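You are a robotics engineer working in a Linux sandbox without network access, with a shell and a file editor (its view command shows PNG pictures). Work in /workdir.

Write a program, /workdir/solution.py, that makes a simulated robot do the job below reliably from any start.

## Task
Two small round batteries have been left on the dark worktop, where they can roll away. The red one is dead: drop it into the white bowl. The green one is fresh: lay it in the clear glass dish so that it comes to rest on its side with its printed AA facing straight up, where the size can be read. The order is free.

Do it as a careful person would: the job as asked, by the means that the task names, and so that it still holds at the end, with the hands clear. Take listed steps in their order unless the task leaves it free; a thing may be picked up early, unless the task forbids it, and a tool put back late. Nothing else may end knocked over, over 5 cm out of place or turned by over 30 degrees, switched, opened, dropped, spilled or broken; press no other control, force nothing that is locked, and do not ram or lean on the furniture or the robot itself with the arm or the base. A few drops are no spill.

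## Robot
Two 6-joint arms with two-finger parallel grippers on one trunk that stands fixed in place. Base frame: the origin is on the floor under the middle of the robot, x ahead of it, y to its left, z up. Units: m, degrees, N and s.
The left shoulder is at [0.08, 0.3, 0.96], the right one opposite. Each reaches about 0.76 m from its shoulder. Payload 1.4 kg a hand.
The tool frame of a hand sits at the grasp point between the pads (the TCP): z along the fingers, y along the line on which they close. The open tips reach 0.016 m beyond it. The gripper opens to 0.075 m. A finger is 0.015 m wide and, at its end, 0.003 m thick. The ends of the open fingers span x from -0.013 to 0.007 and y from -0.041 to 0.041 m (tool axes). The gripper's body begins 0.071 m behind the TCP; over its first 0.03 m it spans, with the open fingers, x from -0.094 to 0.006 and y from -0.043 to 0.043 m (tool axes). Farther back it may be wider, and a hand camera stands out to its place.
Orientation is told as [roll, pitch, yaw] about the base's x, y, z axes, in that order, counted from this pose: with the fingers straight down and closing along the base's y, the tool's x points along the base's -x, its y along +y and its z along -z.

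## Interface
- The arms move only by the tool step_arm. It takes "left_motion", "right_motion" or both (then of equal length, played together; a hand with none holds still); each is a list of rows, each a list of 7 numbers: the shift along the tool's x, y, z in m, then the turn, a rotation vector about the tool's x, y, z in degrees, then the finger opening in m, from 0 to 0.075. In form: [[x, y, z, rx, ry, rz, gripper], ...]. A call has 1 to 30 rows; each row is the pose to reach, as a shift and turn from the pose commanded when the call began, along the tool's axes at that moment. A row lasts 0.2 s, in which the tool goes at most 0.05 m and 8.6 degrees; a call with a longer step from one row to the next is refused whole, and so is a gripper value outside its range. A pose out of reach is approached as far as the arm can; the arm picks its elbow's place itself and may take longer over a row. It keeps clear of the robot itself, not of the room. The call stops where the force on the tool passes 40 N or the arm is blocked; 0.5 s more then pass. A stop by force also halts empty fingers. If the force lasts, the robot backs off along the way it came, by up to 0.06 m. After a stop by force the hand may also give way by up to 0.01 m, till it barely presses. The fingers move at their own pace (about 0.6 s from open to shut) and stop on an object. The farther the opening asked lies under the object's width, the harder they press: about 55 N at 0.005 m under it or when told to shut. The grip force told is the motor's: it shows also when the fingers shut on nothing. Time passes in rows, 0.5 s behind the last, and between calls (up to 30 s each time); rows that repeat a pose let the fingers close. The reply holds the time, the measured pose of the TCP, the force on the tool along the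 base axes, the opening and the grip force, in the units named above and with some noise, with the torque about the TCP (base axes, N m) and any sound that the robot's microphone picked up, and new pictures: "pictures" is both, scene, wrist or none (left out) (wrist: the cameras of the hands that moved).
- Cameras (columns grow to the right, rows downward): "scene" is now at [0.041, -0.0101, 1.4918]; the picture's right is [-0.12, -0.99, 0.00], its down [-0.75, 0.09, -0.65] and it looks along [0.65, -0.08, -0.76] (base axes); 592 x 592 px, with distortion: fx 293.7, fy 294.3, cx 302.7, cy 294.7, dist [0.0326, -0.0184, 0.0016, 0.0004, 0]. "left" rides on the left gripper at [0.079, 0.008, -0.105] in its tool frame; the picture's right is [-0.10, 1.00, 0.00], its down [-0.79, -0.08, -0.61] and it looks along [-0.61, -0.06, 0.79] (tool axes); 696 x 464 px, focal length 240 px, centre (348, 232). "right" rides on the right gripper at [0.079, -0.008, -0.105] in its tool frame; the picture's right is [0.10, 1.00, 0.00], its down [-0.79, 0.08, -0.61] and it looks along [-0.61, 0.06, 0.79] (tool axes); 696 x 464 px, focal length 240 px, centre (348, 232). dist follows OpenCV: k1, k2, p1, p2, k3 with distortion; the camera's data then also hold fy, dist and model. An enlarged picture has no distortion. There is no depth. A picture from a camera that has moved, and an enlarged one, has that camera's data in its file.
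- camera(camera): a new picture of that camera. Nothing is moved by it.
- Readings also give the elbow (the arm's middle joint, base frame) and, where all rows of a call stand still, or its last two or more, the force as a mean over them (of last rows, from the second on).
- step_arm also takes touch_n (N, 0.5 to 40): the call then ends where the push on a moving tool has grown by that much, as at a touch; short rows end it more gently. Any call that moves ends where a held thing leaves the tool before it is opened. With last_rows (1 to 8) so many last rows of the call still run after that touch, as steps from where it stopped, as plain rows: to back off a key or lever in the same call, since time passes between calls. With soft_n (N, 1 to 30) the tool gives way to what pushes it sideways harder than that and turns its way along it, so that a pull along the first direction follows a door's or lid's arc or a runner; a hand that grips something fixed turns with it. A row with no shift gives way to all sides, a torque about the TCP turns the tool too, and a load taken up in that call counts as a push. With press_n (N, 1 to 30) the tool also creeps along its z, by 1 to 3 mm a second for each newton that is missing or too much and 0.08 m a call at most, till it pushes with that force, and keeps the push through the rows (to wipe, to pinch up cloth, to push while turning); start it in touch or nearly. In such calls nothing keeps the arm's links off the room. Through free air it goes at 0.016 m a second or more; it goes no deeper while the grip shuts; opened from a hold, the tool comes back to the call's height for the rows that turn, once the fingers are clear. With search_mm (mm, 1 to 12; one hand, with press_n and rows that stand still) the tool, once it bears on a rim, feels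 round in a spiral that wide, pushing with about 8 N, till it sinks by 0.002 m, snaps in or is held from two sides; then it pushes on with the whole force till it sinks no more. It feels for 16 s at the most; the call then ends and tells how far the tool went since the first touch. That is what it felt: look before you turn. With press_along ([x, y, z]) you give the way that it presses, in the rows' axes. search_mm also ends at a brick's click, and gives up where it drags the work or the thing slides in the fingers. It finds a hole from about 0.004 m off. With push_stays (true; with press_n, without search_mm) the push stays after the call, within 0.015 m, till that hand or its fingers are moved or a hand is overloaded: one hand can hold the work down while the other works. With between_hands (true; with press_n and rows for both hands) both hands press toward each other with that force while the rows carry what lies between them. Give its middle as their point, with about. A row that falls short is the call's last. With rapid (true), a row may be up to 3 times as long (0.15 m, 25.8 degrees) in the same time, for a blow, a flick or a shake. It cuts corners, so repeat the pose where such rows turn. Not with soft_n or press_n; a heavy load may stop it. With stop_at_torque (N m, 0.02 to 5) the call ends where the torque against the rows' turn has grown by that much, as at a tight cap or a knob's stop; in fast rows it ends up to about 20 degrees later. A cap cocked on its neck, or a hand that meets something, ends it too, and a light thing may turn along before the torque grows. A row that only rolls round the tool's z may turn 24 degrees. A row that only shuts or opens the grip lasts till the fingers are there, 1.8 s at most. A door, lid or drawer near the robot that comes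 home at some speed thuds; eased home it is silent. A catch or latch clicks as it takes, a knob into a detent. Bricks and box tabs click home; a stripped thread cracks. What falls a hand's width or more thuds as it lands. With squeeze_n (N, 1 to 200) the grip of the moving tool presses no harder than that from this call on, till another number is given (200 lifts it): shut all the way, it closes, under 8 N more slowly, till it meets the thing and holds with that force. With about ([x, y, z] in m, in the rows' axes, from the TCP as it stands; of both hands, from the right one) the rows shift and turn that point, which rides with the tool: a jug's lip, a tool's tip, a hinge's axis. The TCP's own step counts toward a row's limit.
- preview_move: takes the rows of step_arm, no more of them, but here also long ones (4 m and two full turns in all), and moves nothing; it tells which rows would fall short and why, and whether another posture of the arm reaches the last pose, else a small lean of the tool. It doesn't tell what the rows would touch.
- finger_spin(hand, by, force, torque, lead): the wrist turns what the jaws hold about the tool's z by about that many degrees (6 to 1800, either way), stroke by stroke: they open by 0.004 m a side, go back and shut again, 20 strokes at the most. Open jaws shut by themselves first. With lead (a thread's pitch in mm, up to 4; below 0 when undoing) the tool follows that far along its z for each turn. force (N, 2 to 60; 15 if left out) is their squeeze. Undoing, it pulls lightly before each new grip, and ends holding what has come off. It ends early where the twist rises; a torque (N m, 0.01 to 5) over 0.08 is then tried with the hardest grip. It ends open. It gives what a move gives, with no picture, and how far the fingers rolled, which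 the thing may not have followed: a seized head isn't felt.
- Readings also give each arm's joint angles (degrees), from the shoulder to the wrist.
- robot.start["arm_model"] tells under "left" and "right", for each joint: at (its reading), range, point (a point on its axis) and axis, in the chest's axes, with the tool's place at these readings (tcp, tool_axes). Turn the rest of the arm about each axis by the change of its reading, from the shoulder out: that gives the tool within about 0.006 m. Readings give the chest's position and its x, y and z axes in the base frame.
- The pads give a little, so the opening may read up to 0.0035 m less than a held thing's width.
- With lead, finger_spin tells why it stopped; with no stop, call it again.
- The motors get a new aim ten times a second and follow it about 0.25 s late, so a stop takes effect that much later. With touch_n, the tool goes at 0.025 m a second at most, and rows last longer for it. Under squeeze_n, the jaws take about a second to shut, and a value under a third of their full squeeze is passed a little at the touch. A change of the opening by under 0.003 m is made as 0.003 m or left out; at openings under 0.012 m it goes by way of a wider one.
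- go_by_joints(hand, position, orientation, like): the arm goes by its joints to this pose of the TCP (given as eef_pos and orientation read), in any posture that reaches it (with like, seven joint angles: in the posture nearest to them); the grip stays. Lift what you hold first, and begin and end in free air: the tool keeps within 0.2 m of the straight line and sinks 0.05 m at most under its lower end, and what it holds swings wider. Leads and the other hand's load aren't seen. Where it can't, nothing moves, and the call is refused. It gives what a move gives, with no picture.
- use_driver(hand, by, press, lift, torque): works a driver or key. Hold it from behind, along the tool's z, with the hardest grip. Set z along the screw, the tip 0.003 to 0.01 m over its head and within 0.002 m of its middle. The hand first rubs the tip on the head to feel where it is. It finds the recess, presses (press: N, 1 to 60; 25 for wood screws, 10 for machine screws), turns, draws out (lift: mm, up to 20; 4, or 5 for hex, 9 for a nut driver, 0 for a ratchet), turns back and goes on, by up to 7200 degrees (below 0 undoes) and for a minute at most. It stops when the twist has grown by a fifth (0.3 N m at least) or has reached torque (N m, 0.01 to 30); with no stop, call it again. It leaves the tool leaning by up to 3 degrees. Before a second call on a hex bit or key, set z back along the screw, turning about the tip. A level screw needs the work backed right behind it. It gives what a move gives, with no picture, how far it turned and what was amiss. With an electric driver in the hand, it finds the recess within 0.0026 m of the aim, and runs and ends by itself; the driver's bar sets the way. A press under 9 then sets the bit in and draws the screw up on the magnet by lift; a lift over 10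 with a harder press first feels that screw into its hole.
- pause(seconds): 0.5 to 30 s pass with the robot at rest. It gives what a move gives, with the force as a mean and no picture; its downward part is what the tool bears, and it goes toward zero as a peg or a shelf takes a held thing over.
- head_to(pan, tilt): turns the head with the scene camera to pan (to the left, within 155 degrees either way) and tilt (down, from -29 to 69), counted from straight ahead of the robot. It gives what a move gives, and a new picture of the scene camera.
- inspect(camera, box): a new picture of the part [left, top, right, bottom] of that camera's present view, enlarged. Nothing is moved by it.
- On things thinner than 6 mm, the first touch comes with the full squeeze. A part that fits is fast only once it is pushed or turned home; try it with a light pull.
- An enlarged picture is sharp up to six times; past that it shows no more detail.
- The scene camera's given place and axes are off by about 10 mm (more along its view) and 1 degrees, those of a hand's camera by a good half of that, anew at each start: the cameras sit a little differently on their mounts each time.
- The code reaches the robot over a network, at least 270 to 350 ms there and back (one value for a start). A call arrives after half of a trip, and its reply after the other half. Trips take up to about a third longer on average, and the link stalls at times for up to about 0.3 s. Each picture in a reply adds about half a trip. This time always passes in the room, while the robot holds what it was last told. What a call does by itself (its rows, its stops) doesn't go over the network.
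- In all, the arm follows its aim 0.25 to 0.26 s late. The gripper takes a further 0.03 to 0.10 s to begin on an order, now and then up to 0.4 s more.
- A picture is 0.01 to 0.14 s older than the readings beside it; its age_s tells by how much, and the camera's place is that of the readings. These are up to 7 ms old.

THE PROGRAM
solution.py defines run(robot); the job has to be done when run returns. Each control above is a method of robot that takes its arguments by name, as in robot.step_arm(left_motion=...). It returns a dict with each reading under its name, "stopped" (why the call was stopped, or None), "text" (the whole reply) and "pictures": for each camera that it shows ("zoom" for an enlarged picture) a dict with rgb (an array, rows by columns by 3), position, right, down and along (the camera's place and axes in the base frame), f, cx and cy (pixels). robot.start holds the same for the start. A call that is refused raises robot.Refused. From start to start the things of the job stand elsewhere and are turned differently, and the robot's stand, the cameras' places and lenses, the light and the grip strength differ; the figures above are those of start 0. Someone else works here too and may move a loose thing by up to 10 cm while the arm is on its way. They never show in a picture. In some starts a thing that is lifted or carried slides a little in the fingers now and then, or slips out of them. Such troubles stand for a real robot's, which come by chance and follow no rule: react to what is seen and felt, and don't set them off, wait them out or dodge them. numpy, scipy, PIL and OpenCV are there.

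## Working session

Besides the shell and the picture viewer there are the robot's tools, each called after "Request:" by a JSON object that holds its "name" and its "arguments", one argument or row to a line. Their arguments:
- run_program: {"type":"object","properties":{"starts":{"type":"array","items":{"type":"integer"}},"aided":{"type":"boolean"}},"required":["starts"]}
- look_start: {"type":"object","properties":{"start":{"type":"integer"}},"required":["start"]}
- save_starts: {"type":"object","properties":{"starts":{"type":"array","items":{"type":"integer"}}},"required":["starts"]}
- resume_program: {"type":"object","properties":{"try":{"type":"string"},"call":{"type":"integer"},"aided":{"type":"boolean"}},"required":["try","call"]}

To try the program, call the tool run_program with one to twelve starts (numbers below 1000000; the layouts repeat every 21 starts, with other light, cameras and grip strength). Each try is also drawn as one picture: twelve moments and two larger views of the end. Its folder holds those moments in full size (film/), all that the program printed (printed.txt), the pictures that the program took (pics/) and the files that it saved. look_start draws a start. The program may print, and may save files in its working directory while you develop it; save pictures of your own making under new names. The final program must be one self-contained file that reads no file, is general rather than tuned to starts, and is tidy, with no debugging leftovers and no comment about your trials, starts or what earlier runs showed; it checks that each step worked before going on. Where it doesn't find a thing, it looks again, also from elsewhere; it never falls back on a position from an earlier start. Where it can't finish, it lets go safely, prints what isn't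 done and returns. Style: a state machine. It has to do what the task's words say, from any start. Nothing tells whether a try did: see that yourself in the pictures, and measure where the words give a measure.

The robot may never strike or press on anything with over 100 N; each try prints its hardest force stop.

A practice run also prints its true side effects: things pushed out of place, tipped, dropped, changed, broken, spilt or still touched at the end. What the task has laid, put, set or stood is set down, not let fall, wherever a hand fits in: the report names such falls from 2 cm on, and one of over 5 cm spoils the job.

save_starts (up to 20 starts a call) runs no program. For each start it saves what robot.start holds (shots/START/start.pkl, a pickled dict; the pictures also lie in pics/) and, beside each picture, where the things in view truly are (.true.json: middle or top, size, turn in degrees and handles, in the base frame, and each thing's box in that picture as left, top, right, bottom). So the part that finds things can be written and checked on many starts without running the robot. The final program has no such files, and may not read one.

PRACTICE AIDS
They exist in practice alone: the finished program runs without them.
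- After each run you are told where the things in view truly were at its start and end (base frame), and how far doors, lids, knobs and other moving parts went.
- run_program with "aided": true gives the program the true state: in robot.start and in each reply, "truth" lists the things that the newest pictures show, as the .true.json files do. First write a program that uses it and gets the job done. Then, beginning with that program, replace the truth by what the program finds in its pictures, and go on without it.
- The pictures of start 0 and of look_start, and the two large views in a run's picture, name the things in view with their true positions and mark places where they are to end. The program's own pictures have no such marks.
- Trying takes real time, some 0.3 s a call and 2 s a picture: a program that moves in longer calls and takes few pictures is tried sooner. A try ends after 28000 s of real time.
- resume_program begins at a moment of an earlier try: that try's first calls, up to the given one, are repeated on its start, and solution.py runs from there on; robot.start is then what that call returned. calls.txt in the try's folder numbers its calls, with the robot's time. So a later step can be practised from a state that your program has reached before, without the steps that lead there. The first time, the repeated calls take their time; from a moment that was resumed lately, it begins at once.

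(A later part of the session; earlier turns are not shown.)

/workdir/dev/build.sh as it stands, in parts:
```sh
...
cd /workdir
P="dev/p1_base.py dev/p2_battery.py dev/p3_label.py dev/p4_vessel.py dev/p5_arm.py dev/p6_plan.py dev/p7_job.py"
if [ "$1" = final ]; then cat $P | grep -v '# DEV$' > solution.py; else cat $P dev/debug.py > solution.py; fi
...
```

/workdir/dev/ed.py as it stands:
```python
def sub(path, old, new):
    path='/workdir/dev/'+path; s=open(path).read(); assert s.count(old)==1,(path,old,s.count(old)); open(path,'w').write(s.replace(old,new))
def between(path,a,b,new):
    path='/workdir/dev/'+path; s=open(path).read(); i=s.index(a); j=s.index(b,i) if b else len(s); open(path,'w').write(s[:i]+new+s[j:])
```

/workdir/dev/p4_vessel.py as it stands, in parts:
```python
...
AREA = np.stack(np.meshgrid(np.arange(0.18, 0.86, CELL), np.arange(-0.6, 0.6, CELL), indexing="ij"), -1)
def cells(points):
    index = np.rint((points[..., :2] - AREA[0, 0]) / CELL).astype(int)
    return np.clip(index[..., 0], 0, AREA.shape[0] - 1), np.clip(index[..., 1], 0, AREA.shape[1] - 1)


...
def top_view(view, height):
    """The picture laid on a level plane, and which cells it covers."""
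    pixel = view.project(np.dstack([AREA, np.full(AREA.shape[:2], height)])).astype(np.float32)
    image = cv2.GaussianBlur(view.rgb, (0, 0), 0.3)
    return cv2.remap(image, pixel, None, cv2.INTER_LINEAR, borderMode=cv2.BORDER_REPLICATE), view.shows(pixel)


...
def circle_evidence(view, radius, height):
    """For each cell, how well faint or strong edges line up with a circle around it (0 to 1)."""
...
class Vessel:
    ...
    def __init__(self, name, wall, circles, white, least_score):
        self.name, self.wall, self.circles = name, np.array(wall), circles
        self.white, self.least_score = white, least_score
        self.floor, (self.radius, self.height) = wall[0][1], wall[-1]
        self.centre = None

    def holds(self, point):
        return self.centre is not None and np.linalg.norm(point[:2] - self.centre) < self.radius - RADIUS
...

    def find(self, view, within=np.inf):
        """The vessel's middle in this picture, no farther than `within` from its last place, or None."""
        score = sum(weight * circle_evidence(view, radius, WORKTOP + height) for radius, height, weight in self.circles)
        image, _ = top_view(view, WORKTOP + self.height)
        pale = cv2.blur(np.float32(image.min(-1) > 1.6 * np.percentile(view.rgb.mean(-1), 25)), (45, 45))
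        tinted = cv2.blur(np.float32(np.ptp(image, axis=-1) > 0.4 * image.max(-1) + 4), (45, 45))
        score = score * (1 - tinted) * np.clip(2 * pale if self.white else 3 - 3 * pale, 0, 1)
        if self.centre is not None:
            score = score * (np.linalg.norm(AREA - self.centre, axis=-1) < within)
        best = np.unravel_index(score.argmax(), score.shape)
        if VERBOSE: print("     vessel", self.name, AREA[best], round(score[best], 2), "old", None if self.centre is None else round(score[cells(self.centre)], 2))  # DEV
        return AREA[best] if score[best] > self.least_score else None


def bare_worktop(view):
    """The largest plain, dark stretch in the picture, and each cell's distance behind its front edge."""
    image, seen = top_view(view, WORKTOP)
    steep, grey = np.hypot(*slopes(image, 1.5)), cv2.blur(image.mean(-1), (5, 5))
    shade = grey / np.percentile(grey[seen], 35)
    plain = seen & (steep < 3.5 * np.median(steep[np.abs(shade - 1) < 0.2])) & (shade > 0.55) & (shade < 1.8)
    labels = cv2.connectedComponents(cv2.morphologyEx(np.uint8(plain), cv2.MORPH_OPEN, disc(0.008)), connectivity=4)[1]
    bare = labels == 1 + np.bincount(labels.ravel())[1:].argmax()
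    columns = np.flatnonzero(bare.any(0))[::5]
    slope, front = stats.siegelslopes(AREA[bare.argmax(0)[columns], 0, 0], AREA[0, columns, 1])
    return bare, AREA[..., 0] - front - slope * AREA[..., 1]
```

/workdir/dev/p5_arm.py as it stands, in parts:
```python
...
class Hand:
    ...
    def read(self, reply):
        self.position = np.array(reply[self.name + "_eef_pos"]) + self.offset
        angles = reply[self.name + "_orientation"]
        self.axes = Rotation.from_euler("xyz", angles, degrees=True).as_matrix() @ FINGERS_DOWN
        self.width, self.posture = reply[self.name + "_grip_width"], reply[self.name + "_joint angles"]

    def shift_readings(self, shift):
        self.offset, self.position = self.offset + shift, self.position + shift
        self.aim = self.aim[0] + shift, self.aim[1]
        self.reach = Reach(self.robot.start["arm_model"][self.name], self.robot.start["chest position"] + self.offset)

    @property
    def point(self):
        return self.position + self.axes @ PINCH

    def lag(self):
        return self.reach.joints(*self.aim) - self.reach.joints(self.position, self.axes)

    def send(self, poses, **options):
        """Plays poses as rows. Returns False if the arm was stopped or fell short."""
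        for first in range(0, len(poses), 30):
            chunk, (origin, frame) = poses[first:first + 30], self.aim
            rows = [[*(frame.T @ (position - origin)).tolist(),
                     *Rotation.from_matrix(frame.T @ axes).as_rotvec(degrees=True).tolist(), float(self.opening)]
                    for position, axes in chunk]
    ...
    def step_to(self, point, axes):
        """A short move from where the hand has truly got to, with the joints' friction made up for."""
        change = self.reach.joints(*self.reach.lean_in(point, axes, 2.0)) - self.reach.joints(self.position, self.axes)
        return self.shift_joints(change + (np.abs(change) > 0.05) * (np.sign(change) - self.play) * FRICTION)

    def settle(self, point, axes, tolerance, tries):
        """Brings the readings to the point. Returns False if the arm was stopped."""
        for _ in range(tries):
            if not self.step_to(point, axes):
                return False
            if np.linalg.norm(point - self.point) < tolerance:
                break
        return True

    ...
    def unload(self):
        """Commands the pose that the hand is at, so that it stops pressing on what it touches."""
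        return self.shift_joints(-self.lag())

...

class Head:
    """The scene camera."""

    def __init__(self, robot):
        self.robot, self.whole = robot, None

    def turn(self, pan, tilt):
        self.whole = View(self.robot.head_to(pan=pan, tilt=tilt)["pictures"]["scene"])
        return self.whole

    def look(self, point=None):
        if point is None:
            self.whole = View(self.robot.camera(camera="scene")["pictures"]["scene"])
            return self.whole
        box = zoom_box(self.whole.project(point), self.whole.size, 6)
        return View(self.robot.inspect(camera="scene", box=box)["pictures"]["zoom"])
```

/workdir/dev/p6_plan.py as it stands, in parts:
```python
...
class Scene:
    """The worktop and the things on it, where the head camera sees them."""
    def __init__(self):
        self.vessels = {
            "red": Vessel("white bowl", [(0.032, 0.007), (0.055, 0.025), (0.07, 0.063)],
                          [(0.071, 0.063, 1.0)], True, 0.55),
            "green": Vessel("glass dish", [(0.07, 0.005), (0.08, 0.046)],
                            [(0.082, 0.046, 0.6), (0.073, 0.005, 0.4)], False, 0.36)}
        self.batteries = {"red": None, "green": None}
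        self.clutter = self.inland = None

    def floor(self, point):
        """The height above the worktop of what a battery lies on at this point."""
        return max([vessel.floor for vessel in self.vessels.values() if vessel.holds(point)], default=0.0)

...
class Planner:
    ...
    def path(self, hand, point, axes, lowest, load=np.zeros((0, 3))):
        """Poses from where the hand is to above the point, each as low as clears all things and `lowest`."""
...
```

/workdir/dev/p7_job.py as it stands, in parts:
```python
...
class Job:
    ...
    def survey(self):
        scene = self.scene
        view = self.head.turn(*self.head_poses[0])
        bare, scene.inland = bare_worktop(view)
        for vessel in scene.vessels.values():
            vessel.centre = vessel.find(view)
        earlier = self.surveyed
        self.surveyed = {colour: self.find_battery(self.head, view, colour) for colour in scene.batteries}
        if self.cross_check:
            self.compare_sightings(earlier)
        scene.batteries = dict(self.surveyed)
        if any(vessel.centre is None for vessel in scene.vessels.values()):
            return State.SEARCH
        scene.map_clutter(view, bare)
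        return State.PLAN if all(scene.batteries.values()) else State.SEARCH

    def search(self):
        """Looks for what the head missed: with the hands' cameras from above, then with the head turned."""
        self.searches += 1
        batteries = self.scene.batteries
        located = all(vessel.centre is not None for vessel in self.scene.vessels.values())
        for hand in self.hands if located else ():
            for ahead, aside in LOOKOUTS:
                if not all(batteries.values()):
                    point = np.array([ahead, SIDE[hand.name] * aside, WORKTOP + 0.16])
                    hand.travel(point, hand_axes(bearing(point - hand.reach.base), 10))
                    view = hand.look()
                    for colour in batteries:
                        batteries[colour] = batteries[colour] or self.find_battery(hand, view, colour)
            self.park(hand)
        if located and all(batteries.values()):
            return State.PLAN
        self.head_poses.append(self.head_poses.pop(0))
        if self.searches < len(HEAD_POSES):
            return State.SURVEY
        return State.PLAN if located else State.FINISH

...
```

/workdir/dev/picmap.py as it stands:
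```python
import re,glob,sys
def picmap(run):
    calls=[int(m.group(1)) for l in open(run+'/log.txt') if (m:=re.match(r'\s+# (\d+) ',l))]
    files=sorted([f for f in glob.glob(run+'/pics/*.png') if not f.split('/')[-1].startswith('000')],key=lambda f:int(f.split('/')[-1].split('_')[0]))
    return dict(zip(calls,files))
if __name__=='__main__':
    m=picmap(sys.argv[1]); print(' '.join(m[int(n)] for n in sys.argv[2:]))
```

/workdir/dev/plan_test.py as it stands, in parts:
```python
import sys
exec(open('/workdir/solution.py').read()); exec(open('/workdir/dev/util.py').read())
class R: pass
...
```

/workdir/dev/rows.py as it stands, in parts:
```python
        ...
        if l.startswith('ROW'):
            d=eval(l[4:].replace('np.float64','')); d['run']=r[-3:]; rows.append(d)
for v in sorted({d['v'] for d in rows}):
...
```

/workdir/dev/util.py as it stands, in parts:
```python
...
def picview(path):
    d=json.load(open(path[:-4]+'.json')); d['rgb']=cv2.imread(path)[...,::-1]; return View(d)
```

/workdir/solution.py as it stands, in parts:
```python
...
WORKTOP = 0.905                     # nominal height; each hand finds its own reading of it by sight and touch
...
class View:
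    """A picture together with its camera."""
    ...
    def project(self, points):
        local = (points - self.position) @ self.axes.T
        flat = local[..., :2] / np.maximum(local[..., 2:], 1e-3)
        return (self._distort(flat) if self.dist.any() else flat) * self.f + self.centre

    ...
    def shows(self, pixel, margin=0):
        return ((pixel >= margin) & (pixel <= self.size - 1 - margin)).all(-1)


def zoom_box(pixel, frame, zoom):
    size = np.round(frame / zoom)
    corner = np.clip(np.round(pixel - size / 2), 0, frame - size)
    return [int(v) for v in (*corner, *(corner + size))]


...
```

```bash
cd /workdir; cat > /tmp/e.py <<'E'
import sys; sys.path.insert(0,'/workdir/dev')
from ed import *
between('p4_vessel.py','    def find(self, view','\n\ndef bare_worktop','''    def scores(self, view, size):
        """For each cell, how well the vessel fits there if it shows `size` times as large as it is."""
        score = sum(weight * circle_evidence(view, size * radius, WORKTOP + height)
                    for radius, height, weight in self.circles)
        image, _ = top_view(view, WORKTOP + self.height)
        pale = cv2.blur(np.float32(image.min(-1) > 1.6 * np.percentile(view.rgb.mean(-1), 25)), (45, 45))
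        tinted = cv2.blur(np.float32(np.ptp(image, axis=-1) > 0.4 * image.max(-1) + 4), (45, 45))
        return score * (1 - tinted) * np.clip(2 * pale if self.white else 3 - 3 * pale, 0, 1)

    def gauge(self, view):
        """Measures how large the vessel shows. Returns whether it shows at all."""
        score, self.size = max((self.scores(view, size).max(), size) for size in np.arange(0.925, 1.1, 0.015))
        if VERBOSE: print("     gauge", self.name, round(score, 2), round(self.size, 3))  # DEV
        return score > self.least_score

    def find(self, view, within=np.inf):
        """The vessel's middle in this picture, no farther than `within` from its last place, or None."""
        score = self.scores(view, self.size)
        if self.centre is not None:
            score = score * (np.linalg.norm(AREA - self.centre, axis=-1) < within)
        best = np.unravel_index(score.argmax(), score.shape)
        if VERBOSE: print("     vessel", self.name, AREA[best], round(score[best], 2), "old", None if self.centre is None else round(score[cells(self.centre)], 2))  # DEV
        return AREA[best] if score[best] > self.least_score else None
''')
sub('p4_vessel.py','''        self.centre = None

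    def holds''','''        self.centre, self.size = None, 1.0

    def holds''')
sub('p6_plan.py','[(0.071, 0.063, 1.0)]','[(0.0716, 0.063, 1.0)]')
sub('p6_plan.py','[(0.082, 0.046, 0.6), (0.073, 0.005, 0.4)]','[(0.0811, 0.046, 0.6), (0.0722, 0.005, 0.4)]')
between('p5_arm.py','class Head:',None,'''class Head:
    """The scene camera."""

    def __init__(self, robot):
        self.robot, self.whole = robot, None
        self.error = 0.0                        # how far ahead of its stated place the camera sits

    def view(self, picture):
        view = View(picture)
        view.position = view.position + self.error * view.axes[2]
        return view

    def turn(self, pan, tilt):
        self.whole = self.view(self.robot.head_to(pan=pan, tilt=tilt)["pictures"]["scene"])
        return self.whole

    def look(self, point=None):
        if point is None:
            self.whole = self.view(self.robot.camera(camera="scene")["pictures"]["scene"])
            return self.whole
        box = zoom_box(self.whole.project(point), self.whole.size, 6)
        return self.view(self.robot.inspect(camera="scene", box=box)["pictures"]["zoom"])

    def calibrate(self, vessels):
        """Slides the camera along its view to where the vessels, on average, show at their true size."""
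        view = self.whole
        scale = np.mean([vessel.size for vessel in vessels if vessel.gauge(view)] or [1.0])
        shift = (1 - 1 / scale) * (WORKTOP - view.position[2]) / view.axes[2, 2]
        view.position, self.error = view.position + shift * view.axes[2], self.error + shift
        for vessel in vessels:
            vessel.size /= scale
''')
sub('p7_job.py','''        bare, scene.inland = bare_worktop(view)
''','''        if not scene.located():
            self.head.calibrate(scene.vessels.values())
        bare, scene.inland = bare_worktop(view)
''')
sub('p7_job.py','''        if any(vessel.centre is None for vessel in scene.vessels.values()):
''','''        if not scene.located():
''')
sub('p7_job.py','''        batteries = self.scene.batteries
        located = all(vessel.centre is not None for vessel in self.scene.vessels.values())
''','''        batteries, located = self.scene.batteries, self.scene.located()
''')
sub('p6_plan.py','''    def floor(self, point):''','''    def located(self):
        return all(vessel.centre is not None for vessel in self.vessels.values())

    def floor(self, point):''')
sub('p5_arm.py','''    def lag(self):''','''    @property
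    def resting(self):
        """Whether the command lies so far under the hand that the hand must be resting on something."""
        return self.position[2] - self.aim[0][2] > 0.011

    def lag(self):''')
sub('p5_arm.py','''        """Brings the readings to the point. Returns False if the arm was stopped."""
        for _ in range(tries):
            if not self.step_to(point, axes):
                return False
''','''        """Brings the readings to the point, or as near as what lies under the hand allows. False if it is stopped."""
        for _ in range(tries):
            if not self.step_to(point, axes):
                return False
            if self.resting:
                return self.unload()
''')
E
python3 /tmp/e.py && dev/build.sh dev && cat > /tmp/v2.py <<'E'
import sys,time
exec(open('/workdir/solution.py').read()); exec(open('/workdir/dev/util.py').read())
VERBOSE=False
from picmap import picmap
import re
for run in sorted(glob.glob('/workdir/runs/01[346]_*')):
    m=picmap(run); L=open(run+'/log.txt').read().splitlines()
    k=[i for i,l in enumerate(L) if 'head_to' in l][0]; n=int(L[k].split()[1]); v=picview(m[n])
    tv={('red' if 'bowl' in l else 'green'):np.array(eval(re.search(r'\[.*?\]',l).group(0)))[:2] for l in L[:k] if l.strip().startswith('tv')}
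    sc=Scene(); h=Head(None); h.whole=v; t=time.time(); h.calibrate(sc.vessels.values()); t=time.time()-t
    c={k:x.find(v) for k,x in sc.vessels.items()}
    print(run[-3:],'t %.1f'%t,'err %.0f'%(h.error*1000),[(round(x.size,3),round(float(x.scores(v,x.size).max()),2)) for x in sc.vessels.values()],[np.round((c[k]-tv[k])*1000) for k in c],'scale %.3f'%(np.linalg.norm(c['red']-c['green'])/np.linalg.norm(tv['red']-tv['green'])))
E
python3 /tmp/v2.py | sed 's/np.float64//g; s/array//g'
```

```text
1381 solution.py
105 t 7.4 err -11 [((1.0), 0.95), ((1.0), 0.59)] [([1., 1.]), ([-9.,  2.])] scale 0.997
106 t 10.6 err 16 [((0.993), 0.94), ((1.007), 0.53)] [([4., 8.]), ([-1., 12.])] scale 0.991
107 t 8.8 err 16 [((0.978), 0.93), ((1.022), 0.59)] [([1., 1.]), ([ 7., -2.])] scale 1.002
108 t 11.1 err 11 [((1.0), 0.93), ((1.0), 0.57)] [([ 0., 12.]), ([-2.,  9.])] scale 1.007
109 t 7.9 err -11 [((0.985), 0.94), ((1.015), 0.61)] [([ -6., -10.]), ([-8., -8.])] scale 0.998
110 t 8.6 err -6 [((0.992), 0.92), ((1.008), 0.54)] [([-15., -34.]), ([-17., -27.])] scale 0.980
111 t 8.7 err 37 [((1.007), 0.93), ((0.993), 0.57)] [([26., 14.]), ([17., 24.])] scale 0.979
112 t 8.7 err -11 [((1.0), 0.94), ((1.0), 0.54)] [([ 3., -1.]), ([-1., -3.])] scale 1.005
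113 t 8.6 err 16 [((0.993), 0.91), ((1.007), 0.58)] [([25., 11.]), ([23., 14.])] scale 0.991
114 t 9.0 err -6 [((0.992), 0.9), ((1.008), 0.52)] [([-5.,  7.]), ([-11.,   2.])] scale 1.011
115 t 7.3 err -6 [((0.992), 0.92), ((1.008), 0.59)] [([8., 3.]), ([2., 0.])] scale 1.009
116 t 8.5 err -6 [((0.992), 0.92), ((1.008), 0.63)] [([ 0., -6.]), ([ 5., -7.])] scale 1.003
117 t 7.2 err -17 [((1.008), 0.94), ((0.992), 0.58)] [([-8.,  1.]), ([-2., -2.])] scale 1.006
118 t 7.6 err -11 [((1.0), 0.94), ((1.0), 0.65)] [([-1.,  1.]), ([-3.,  5.])] scale 0.992
133 t 7.8 err 32 [((1.029), 0.93), ((0.971), 0.49)] [([29., 15.]), ([11., 17.])] scale 0.998
135 t 7.8 err 22 [((0.985), 0.94), ((1.015), 0.59)] [([  7., -13.]), ([11., -8.])] scale 0.989
136 t 8.3 err 27 [((1.022), 0.93), ((0.978), 0.63)] [([22., 25.]), ([16., 30.])] scale 0.992
```

Request:
{"name": "run_program", "arguments": {
  "starts": [119,120,121,122,123,124,125],
  "aided": true
}}

```text
start 119: the program ran to its end; ended at 380 s after 183 calls; force stops 0; side effects: none; picture: runs/017_start119/film.png
truly, at the start (base frame, m): aa battery middle [0.517, -0.068, 0.912], turned -45.0 degrees; glass dish top [0.602, -0.292, 0.91], turned -7.0 degrees; aa battery middle [0.588, -0.081, 0.912], turned 18.0 degrees; bowl top [0.572, 0.135, 0.912], turned -82.0 degrees; glass dish middle [0.602, -0.292, 0.928], turned -7.0 degrees; white breakfast bowl middle [0.572, 0.135, 0.936], turned -82.0 degrees; oven temperature dial middle [0.469, 0.53, 0.805], turned to -0.0 degrees (shut 0.0, open 260.0); cutlery drawer middle [0.718, -0.115, 0.792], slid to 0.0 (shut 0.0, open 0.44); mild coffee pod middle [0.767, -0.212, 0.922], turned 176.0 degrees; pen middle [0.678, -0.549, 0.909], turned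 -165.0 degrees; coffee tally sheet middle [0.66, -0.575, 0.905], its own corners [[0.521, -0.475, 0.905], [0.529, -0.685, 0.905], [0.799, -0.675, 0.905], [0.791, -0.465, 0.906]], 100% lying open; mild coffee pod middle [0.766, -0.157, 0.922], turned 178.0 degrees; drip grid middle [0.823, -0.375, 0.925], turned -90.0 degrees; long coffee pod middle [0.824, -0.212, 0.922], turned 178.0 degrees
truly, at the end (base frame, m): aa battery middle [0.61, -0.284, 0.917], turned -90.0 degrees; glass dish top [0.602, -0.292, 0.91], turned -7.0 degrees; aa battery middle [0.567, 0.135, 0.919], turned -11.0 degrees; bowl top [0.572, 0.135, 0.912], turned -82.0 degrees; oven temperature dial middle [0.469, 0.53, 0.805], turned to -0.0 degrees (shut 0.0, open 260.0); glass dish middle [0.602, -0.292, 0.928], turned -7.0 degrees
truly, parts that move: oven temperature dial turns from 0 (shut) to 260 (open) degrees: -0 at the start, -0 to -0 on the way, -0 at the end; cutlery drawer slides from 0 (shut) to 440 (open) mm: 0 at the start, 0 to 0 on the way, 0 at the end; pod chamber lid turns from 0 (shut) to 85 (open) degrees: -0 at the start, -0 to -0 on the way, -0 at the end; small cup key slides from 0 (shut) to 3 (open) mm: -0 at the start, -0 to -0 on the way, -0 at the end; pan drawer slides from 0 (shut) to 440 (open) mm: 0 at the start, 0 to 0 on the way, 0 at the end
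calls 183 plans 7 done True True roll 6.5 ['FAIL red grasp 1083']

start 120: the program ran to its end; ended at 310 s after 152 calls; force stops 0; side effects: none; picture: runs/017_start120/film.png
truly, at the start (base frame, m): aa battery middle [0.563, -0.008, 0.912], turned -83.0 degrees; glass dish top [0.635, -0.268, 0.91], turned -22.0 degrees; aa battery middle [0.501, 0.075, 0.912], turned 142.0 degrees; bowl top [0.539, 0.29, 0.912], turned -139.0 degrees; white breakfast bowl middle [0.539, 0.29, 0.936], turned -139.0 degrees; glass dish middle [0.635, -0.268, 0.928], turned -22.0 degrees; coffee tally sheet middle [0.66, -0.475, 0.905], its own corners [[0.521, -0.375, 0.905], [0.529, -0.585, 0.905], [0.799, -0.575, 0.905], [0.791, -0.365, 0.906]], 100% lying open; pen middle [0.678, -0.449, 0.909], turned -165.0 degrees; oven temperature dial middle [0.469, 0.63, 0.805], turned to -0.0 degrees (shut 0.0, open 260.0); mild coffee pod middle [0.767, -0.112, 0.922], turned 176.0 degrees; red onion middle [0.597, -0.667, 0.963], turned -50.0 degrees; drip grid middle [0.823, -0.275, 0.925], turned -90.0 degrees; cutlery drawer middle [0.718, -0.015, 0.792], slid to 0.0 (shut 0.0, open 0.44); mild coffee pod middle [0.766, -0.057, 0.922], turned 178.0 degrees; red onion middle [0.564, -0.712, 0.947], turned 155.0 degrees
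truly, at the end (base frame, m): aa battery middle [0.656, -0.26, 0.917], turned -90.0 degrees; glass dish top [0.635, -0.268, 0.91], turned -22.0 degrees; aa battery middle [0.54, 0.291, 0.919], turned 178.0 degrees; bowl top [0.539, 0.29, 0.912], turned -139.0 degrees; white breakfast bowl middle [0.539, 0.29, 0.936], turned -139.0 degrees; oven temperature dial middle [0.469, 0.63, 0.805], turned to -0.0 degrees (shut 0.0, open 260.0); red onion middle [0.597, -0.667, 0.963], turned -50.0 degrees; red onion middle [0.564, -0.712, 0.947], turned 155.0 degrees; red onion middle [0.563, -0.759, 0.986], turned -152.0 degrees; coffee tally sheet middle [0.66, -0.475, 0.905], its own corners [[0.521, -0.375, 0.905], [0.529, -0.585, 0.905], [0.799, -0.575, 0.905], [0.791, -0.365, 0.906]], 100% lying open
truly, parts that move: oven temperature dial turns from 0 (shut) to 260 (open) degrees: -0 at the start, -0 to -0 on the way, -0 at the end; cutlery drawer slides from 0 (shut) to 440 (open) mm: 0 at the start, 0 to 0 on the way, 0 at the end; pod chamber lid turns from 0 (shut) to 85 (open) degrees: -0 at the start, -0 to -0 on the way, -0 at the end; pan drawer slides from 0 (shut) to 440 (open) mm: 0 at the start, 0 to 0 on the way, 0 at the end; small cup key slides from 0 (shut) to 3 (open) mm: -0 at the start, -0 to -0 on the way, -0 at the end
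calls 152 plans 5 done True True roll 6.9 []

start 121: the program ran to its end; ended at 281 s after 136 calls; force stops 0; side effects: none; picture: runs/017_start121/film.png
truly, at the start (base frame, m): aa battery middle [0.472, 0.042, 0.912], turned 75.0 degrees; glass dish top [0.435, -0.188, 0.91], turned 122.0 degrees; aa battery middle [0.539, 0.082, 0.912], turned -51.0 degrees; bowl top [0.545, 0.287, 0.912], turned -41.0 degrees; glass dish middle [0.435, -0.188, 0.928], turned 122.0 degrees; white breakfast bowl middle [0.545, 0.287, 0.936], turned -41.0 degrees; coffee tally sheet middle [0.56, -0.425, 0.905], its own corners [[0.421, -0.325, 0.905], [0.429, -0.535, 0.905], [0.699, -0.525, 0.905], [0.691, -0.315, 0.906]], 100% lying open; pen middle [0.578, -0.399, 0.909], turned -165.0 degrees; red onion middle [0.497, -0.617, 0.963], turned -50.0 degrees; red onion middle [0.464, -0.662, 0.947], turned 155.0 degrees; yellow onion middle [0.564, -0.619, 0.946], turned -81.0 degrees; red onion middle [0.525, -0.658, 0.938], turned -7.0 degrees; snack bar middle [0.445, -0.62, 0.629], turned -88.0 degrees; red onion middle [0.498, -0.709, 0.937], turned -118.0 degrees; oven temperature dial middle [0.369, 0.68, 0.805], turned to -0.0 degrees (shut 0.0, open 260.0); snack bar middle [0.445, -0.619, 0.609], turned -90.0 degrees
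truly, at the end (base frame, m): aa battery middle [0.441, -0.196, 0.917], turned 29.0 degrees; glass dish top [0.435, -0.188, 0.91], turned 122.0 degrees; aa battery middle [0.537, 0.296, 0.919], turned -3.0 degrees; bowl top [0.545, 0.287, 0.912], turned -41.0 degrees; red onion middle [0.497, -0.617, 0.963], turned -50.0 degrees; red onion middle [0.464, -0.662, 0.947], turned 155.0 degrees; red onion middle [0.463, -0.709, 0.986], turned -152.0 degrees; white breakfast bowl middle [0.545, 0.287, 0.936], turned -41.0 degrees; coffee tally sheet middle [0.56, -0.425, 0.905], its own corners [[0.421, -0.325, 0.905], [0.429, -0.535, 0.905], [0.699, -0.525, 0.905], [0.691, -0.315, 0.906]], 100% lying open; red onion middle [0.525, -0.658, 0.938], turned -7.0 degrees; red onion middle [0.526, -0.694, 0.985], turned 141.0 degrees; yellow onion middle [0.442, -0.74, 0.939], turned -176.0 degrees; yellow onion middle [0.564, -0.619, 0.946], turned -81.0 degrees; glass dish middle [0.435, -0.188, 0.928], turned 122.0 degrees; red onion middle [0.498, -0.709, 0.937], turned -118.0 degrees; pen middle [0.578, -0.399, 0.909], turned -165.0 degrees
truly, parts that move: oven temperature dial turns from 0 (shut) to 260 (open) degrees: -0 at the start, -0 to -0 on the way, -0 at the end; pod chamber lid turns from 0 (shut) to 85 (open) degrees: -0 at the start, -0 to -0 on the way, -0 at the end; large cup key slides from 0 (shut) to 3 (open) mm: -0 at the start, -0 to -0 on the way, -0 at the end; cutlery drawer slides from 0 (shut) to 440 (open) mm: 0 at the start, 0 to 0 on the way, 0 at the end
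calls 136 plans 6 done True True roll 4.7 ['FAIL red grasp 1083', 'loose [-0.9  0.2  5.3]']

start 122: the program ran to its end; ended at 672 s after 328 calls; force stops 0; side effects: none; picture: runs/017_start122/film.png
truly, at the start (base frame, m): aa battery middle [0.439, 0.028, 0.912], turned 15.0 degrees; glass dish top [0.545, -0.272, 0.91], turned 78.0 degrees; aa battery middle [0.484, -0.034, 0.912], turned -164.0 degrees; bowl top [0.503, 0.21, 0.912], turned -10.0 degrees; white breakfast bowl middle [0.503, 0.21, 0.936], turned -10.0 degrees; glass dish middle [0.545, -0.272, 0.928], turned 78.0 degrees; coffee tally sheet middle [0.56, -0.475, 0.905], its own corners [[0.421, -0.375, 0.905], [0.429, -0.585, 0.905], [0.699, -0.575, 0.905], [0.691, -0.365, 0.906]], 100% lying open; pen middle [0.578, -0.449, 0.909], turned -165.0 degrees; oven temperature dial middle [0.369, 0.63, 0.805], turned to -0.0 degrees (shut 0.0, open 260.0); mild coffee pod middle [0.667, -0.112, 0.922], turned 176.0 degrees; drip grid middle [0.723, -0.275, 0.925], turned -90.0 degrees; red onion middle [0.497, -0.667, 0.963], turned -50.0 degrees; cutlery drawer middle [0.618, -0.015, 0.792], slid to 0.0 (shut 0.0, open 0.44); mild coffee pod middle [0.666, -0.057, 0.922], turned 178.0 degrees; red onion middle [0.464, -0.712, 0.947], turned 155.0 degrees
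truly, at the end (base frame, m): aa battery middle [0.55, -0.257, 0.917], turned 90.0 degrees; glass dish top [0.545, -0.272, 0.91], turned 78.0 degrees; aa battery middle [0.507, 0.206, 0.919], turned -102.0 degrees; bowl top [0.503, 0.21, 0.912], turned -10.0 degrees; coffee tally sheet middle [0.56, -0.475, 0.905], its own corners [[0.421, -0.375, 0.905], [0.429, -0.585, 0.905], [0.699, -0.575, 0.905], [0.691, -0.365, 0.906]], 100% lying open; red onion middle [0.497, -0.667, 0.963], turned -50.0 degrees; oven temperature dial middle [0.369, 0.63, 0.805], turned to -0.0 degrees (shut 0.0, open 260.0); glass dish middle [0.545, -0.272, 0.928], turned 78.0 degrees; pen middle [0.578, -0.449, 0.909], turned -165.0 degrees; red onion middle [0.464, -0.712, 0.947], turned 155.0 degrees; white breakfast bowl middle [0.503, 0.21, 0.936], turned -10.0 degrees; red onion middle [0.463, -0.759, 0.986], turned -152.0 degrees; yellow onion middle [0.564, -0.669, 0.946], turned -81.0 degrees; red onion middle [0.525, -0.708, 0.938], turned -7.0 degrees; red onion middle [0.526, -0.744, 0.985], turned 141.0 degrees; yellow onion middle [0.442, -0.79, 0.939], turned -176.0 degrees
truly, parts that move: oven temperature dial turns from 0 (shut) to 260 (open) degrees: -0 at the start, -0 to -0 on the way, -0 at the end; cutlery drawer slides from 0 (shut) to 440 (open) mm: 0 at the start, 0 to 0 on the way, 0 at the end; pod chamber lid turns from 0 (shut) to 85 (open) degrees: -0 at the start, -0 to -0 on the way, -0 at the end; small cup key slides from 0 (shut) to 3 (open) mm: -0 at the start, -0 to -0 on the way, -0 at the end; pan drawer slides from 0 (shut) to 440 (open) mm: 0 at the start, 0 to 0 on the way, 0 at the end; large cup key slides from 0 (shut) to 3 (open) mm: -0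 at the start, -0 to -0 on the way, -0 at the end
calls 328 plans 10 done True True roll 5.9 []

start 123: the program ran to its end; ended at 286 s after 140 calls; force stops 0; side effects: none; picture: runs/017_start123/film.png
truly, at the start (base frame, m): aa battery middle [0.48, -0.027, 0.912], turned 83.0 degrees; glass dish top [0.549, -0.277, 0.91], turned -21.0 degrees; aa battery middle [0.519, 0.071, 0.912], turned -131.0 degrees; bowl top [0.539, 0.203, 0.912], turned 159.0 degrees; glass dish middle [0.549, -0.277, 0.928], turned -21.0 degrees; white breakfast bowl middle [0.539, 0.203, 0.936], turned 159.0 degrees; coffee tally sheet middle [0.56, -0.475, 0.905], its own corners [[0.421, -0.375, 0.905], [0.429, -0.585, 0.905], [0.699, -0.575, 0.905], [0.691, -0.365, 0.906]], 100% lying open; pen middle [0.578, -0.449, 0.909], turned -165.0 degrees; oven temperature dial middle [0.369, 0.63, 0.805], turned to -0.0 degrees (shut 0.0, open 260.0); mild coffee pod middle [0.667, -0.112, 0.922], turned 176.0 degrees; drip grid middle [0.723, -0.275, 0.925], turned -90.0 degrees; red onion middle [0.497, -0.667, 0.963], turned -50.0 degrees; cutlery drawer middle [0.618, -0.015, 0.792], slid to 0.0 (shut 0.0, open 0.44); mild coffee pod middle [0.666, -0.057, 0.922], turned 178.0 degrees; red onion middle [0.464, -0.712, 0.947], turned 155.0 degrees
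truly, at the end (base frame, m): aa battery middle [0.572, -0.265, 0.917], turned 90.0 degrees; glass dish top [0.549, -0.277, 0.91], turned -22.0 degrees; aa battery middle [0.528, 0.195, 0.919], turned 164.0 degrees; bowl top [0.539, 0.203, 0.912], turned 159.0 degrees; red onion middle [0.497, -0.667, 0.963], turned -50.0 degrees; coffee tally sheet middle [0.56, -0.475, 0.905], its own corners [[0.421, -0.375, 0.905], [0.429, -0.585, 0.905], [0.699, -0.575, 0.905], [0.691, -0.365, 0.906]], 100% lying open; red onion middle [0.464, -0.712, 0.947], turned 155.0 degrees; pen middle [0.578, -0.449, 0.909], turned -165.0 degrees; oven temperature dial middle [0.369, 0.63, 0.805], turned to -0.0 degrees (shut 0.0, open 260.0); glass dish middle [0.549, -0.277, 0.928], turned -22.0 degrees; red onion middle [0.463, -0.759, 0.986], turned -152.0 degrees; yellow onion middle [0.564, -0.669, 0.946], turned -81.0 degrees; red onion middle [0.525, -0.708, 0.938], turned -7.0 degrees; red onion middle [0.526, -0.744, 0.985], turned 141.0 degrees; white breakfast bowl middle [0.539, 0.203, 0.936], turned 159.0 degrees; yellow onion middle [0.442, -0.79, 0.939], turned -176.0 degrees
truly, parts that move: oven temperature dial turns from 0 (shut) to 260 (open) degrees: -0 at the start, -0 to -0 on the way, -0 at the end; cutlery drawer slides from 0 (shut) to 440 (open) mm: 0 at the start, 0 to 0 on the way, 0 at the end; pod chamber lid turns from 0 (shut) to 85 (open) degrees: -0 at the start, -0 to -0 on the way, -0 at the end; small cup key slides from 0 (shut) to 3 (open) mm: -0 at the start, -0 to -0 on the way, -0 at the end; pan drawer slides from 0 (shut) to 440 (open) mm: 0 at the start, 0 to 0 on the way, 0 at the end; large cup key slides from 0 (shut) to 3 (open) mm: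 -0 at the start, -0 to -0 on the way, -0 at the end
calls 140 plans 5 done True True roll 5.5 []

start 124: the program ran to its end; ended at 443 s after 209 calls; force stops 1, the hardest at 40 N; side effects: none; picture: runs/017_start124/film.png
truly, at the start (base frame, m): aa battery middle [0.429, 0.061, 0.912], turned 172.0 degrees; glass dish top [0.467, -0.208, 0.91], turned 120.0 degrees; aa battery middle [0.567, 0.18, 0.912], turned 101.0 degrees; bowl top [0.48, 0.318, 0.912], turned 108.0 degrees; white breakfast bowl middle [0.48, 0.318, 0.936], turned 108.0 degrees; glass dish middle [0.467, -0.208, 0.928], turned 120.0 degrees; coffee tally sheet middle [0.56, -0.425, 0.905], its own corners [[0.421, -0.325, 0.905], [0.429, -0.535, 0.905], [0.699, -0.525, 0.905], [0.691, -0.315, 0.906]], 100% lying open; pen middle [0.578, -0.399, 0.909], turned -165.0 degrees; red onion middle [0.497, -0.617, 0.963], turned -50.0 degrees; yellow onion middle [0.564, -0.619, 0.946], turned -81.0 degrees; red onion middle [0.525, -0.658, 0.938], turned -7.0 degrees; snack bar middle [0.445, -0.62, 0.629], turned -88.0 degrees; snack bar middle [0.445, -0.619, 0.609], turned -90.0 degrees; snack bar middle [0.487, -0.621, 0.629], turned -92.0 degrees; red onion middle [0.526, -0.694, 0.985], turned 141.0 degrees; snack bar middle [0.446, -0.62, 0.589], turned -91.0 degrees
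truly, at the end (base frame, m): aa battery middle [0.458, -0.196, 0.917], turned -90.0 degrees; glass dish top [0.467, -0.208, 0.91], turned 120.0 degrees; aa battery middle [0.482, 0.32, 0.919], turned 93.0 degrees; bowl top [0.48, 0.318, 0.912], turned 108.0 degrees; white breakfast bowl middle [0.48, 0.318, 0.936], turned 108.0 degrees; red onion middle [0.497, -0.617, 0.963], turned -50.0 degrees; red onion middle [0.464, -0.662, 0.947], turned 155.0 degrees; glass dish middle [0.467, -0.208, 0.928], turned 120.0 degrees; coffee tally sheet middle [0.56, -0.425, 0.905], its own corners [[0.421, -0.325, 0.905], [0.429, -0.535, 0.905], [0.699, -0.525, 0.905], [0.691, -0.315, 0.906]], 100% lying open; red onion middle [0.463, -0.709, 0.986], turned -152.0 degrees; pen middle [0.578, -0.399, 0.909], turned -165.0 degrees; oven temperature dial middle [0.369, 0.68, 0.805], turned to -0.0 degrees (shut 0.0, open 260.0); red onion middle [0.525, -0.658, 0.938], turned -7.0 degrees; yellow onion middle [0.564, -0.619, 0.946], turned -81.0 degrees; red onion middle [0.526, -0.694, 0.985], turned 141.0 degrees; yellow onion middle [0.442, -0.74, 0.939], turned -176.0 degrees
truly, parts that move: pod chamber lid turns from 0 (shut) to 85 (open) degrees: -0 at the start, -0 to -0 on the way, -0 at the end; large cup key slides from 0 (shut) to 3 (open) mm: -0 at the start, -0 to -0 on the way, -0 at the end; cutlery drawer slides from 0 (shut) to 440 (open) mm: 0 at the start, 0 to 0 on the way, 0 at the end; oven temperature dial turns from 0 (shut) to 260 (open) degrees: -0 at the start, -0 to -0 on the way, -0 at the end; small cup key slides from 0 (shut) to 3 (open) mm: -0 at the start, -0 to -0 on the way, -0 at the end; pan drawer slides from 0 (shut) to 440 (open)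 mm: 0 at the start, 0 to 0 on the way, 0 at the end
calls 209 plans 8 done True True roll 5.0 ['FAIL red grasp 1093', 'STOP stopped in row 2 (left hand): the held thing left the tool; the commanded pose is now the measured one []', 'LOST in carry', 'STOP stopped in row 2 (left hand): the force on the tool passed its limit at 40 N (the readings are from after the stop); the commanded pose is now the measured one []', 'FAIL green grasp 1079']

start 125: the program ran to its end; ended at 316 s after 149 calls; force stops 0; side effects: none; picture: runs/017_start125/film.png
truly, at the start (base frame, m): aa battery middle [0.583, -0.062, 0.912], turned -151.0 degrees; glass dish top [0.439, -0.204, 0.91], turned 113.0 degrees; aa battery middle [0.515, -0.019, 0.912], turned -45.0 degrees; bowl top [0.537, 0.242, 0.912], turned -25.0 degrees; glass dish middle [0.439, -0.204, 0.928], turned 113.0 degrees; white breakfast bowl middle [0.537, 0.242, 0.936], turned -25.0 degrees; oven temperature dial middle [0.369, 0.58, 0.805], turned to -0.0 degrees (shut 0.0, open 260.0); coffee tally sheet middle [0.56, -0.525, 0.905], its own corners [[0.421, -0.425, 0.905], [0.429, -0.635, 0.905], [0.699, -0.625, 0.905], [0.691, -0.415, 0.906]], 100% lying open; pen middle [0.578, -0.499, 0.909], turned -165.0 degrees; red onion middle [0.497, -0.717, 0.963], turned -50.0 degrees; red onion middle [0.464, -0.762, 0.947], turned 155.0 degrees; mild coffee pod middle [0.667, -0.162, 0.922], turned 176.0 degrees; drip grid middle [0.723, -0.325, 0.925], turned -90.0 degrees; yellow onion middle [0.564, -0.719, 0.946], turned -81.0 degrees
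truly, at the end (base frame, m): aa battery middle [0.439, -0.204, 0.917], turned -77.0 degrees; glass dish top [0.439, -0.204, 0.91], turned 113.0 degrees; aa battery middle [0.529, 0.229, 0.919], turned -18.0 degrees; bowl top [0.537, 0.242, 0.912], turned -25.0 degrees; glass dish middle [0.439, -0.204, 0.928], turned 113.0 degrees; oven temperature dial middle [0.369, 0.58, 0.805], turned to -0.0 degrees (shut 0.0, open 260.0); coffee tally sheet middle [0.56, -0.525, 0.905], its own corners [[0.421, -0.425, 0.905], [0.429, -0.635, 0.905], [0.699, -0.625, 0.905], [0.691, -0.415, 0.906]], 100% lying open; pen middle [0.578, -0.499, 0.909], turned -165.0 degrees; red onion middle [0.497, -0.717, 0.963], turned -50.0 degrees; white breakfast bowl middle [0.537, 0.242, 0.936], turned -25.0 degrees; red onion middle [0.464, -0.762, 0.947], turned 155.0 degrees; yellow onion middle [0.564, -0.719, 0.946], turned -81.0 degrees; red onion middle [0.525, -0.758, 0.938], turned -7.0 degrees
truly, parts that move: oven temperature dial turns from 0 (shut) to 260 (open) degrees: -0 at the start, -0 to -0 on the way, -0 at the end; pod chamber lid turns from 0 (shut) to 85 (open) degrees: -0 at the start, -0 to -0 on the way, -0 at the end; cutlery drawer slides from 0 (shut) to 440 (open) mm: 0 at the start, 0 to 0 on the way, 0 at the end; small cup key slides from 0 (shut) to 3 (open) mm: -0 at the start, -0 to -0 on the way, -0 at the end; large cup key slides from 0 (shut) to 3 (open) mm: -0 at the start, -0 to -0 on the way, -0 at the end; pan drawer slides from 0 (shut) to 440 (open) mm: 0 at the start, 0 to 0 on the way, 0 at the end
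calls 149 plans 6 done True True roll 5.6 ['FAIL red grasp 1083']
```

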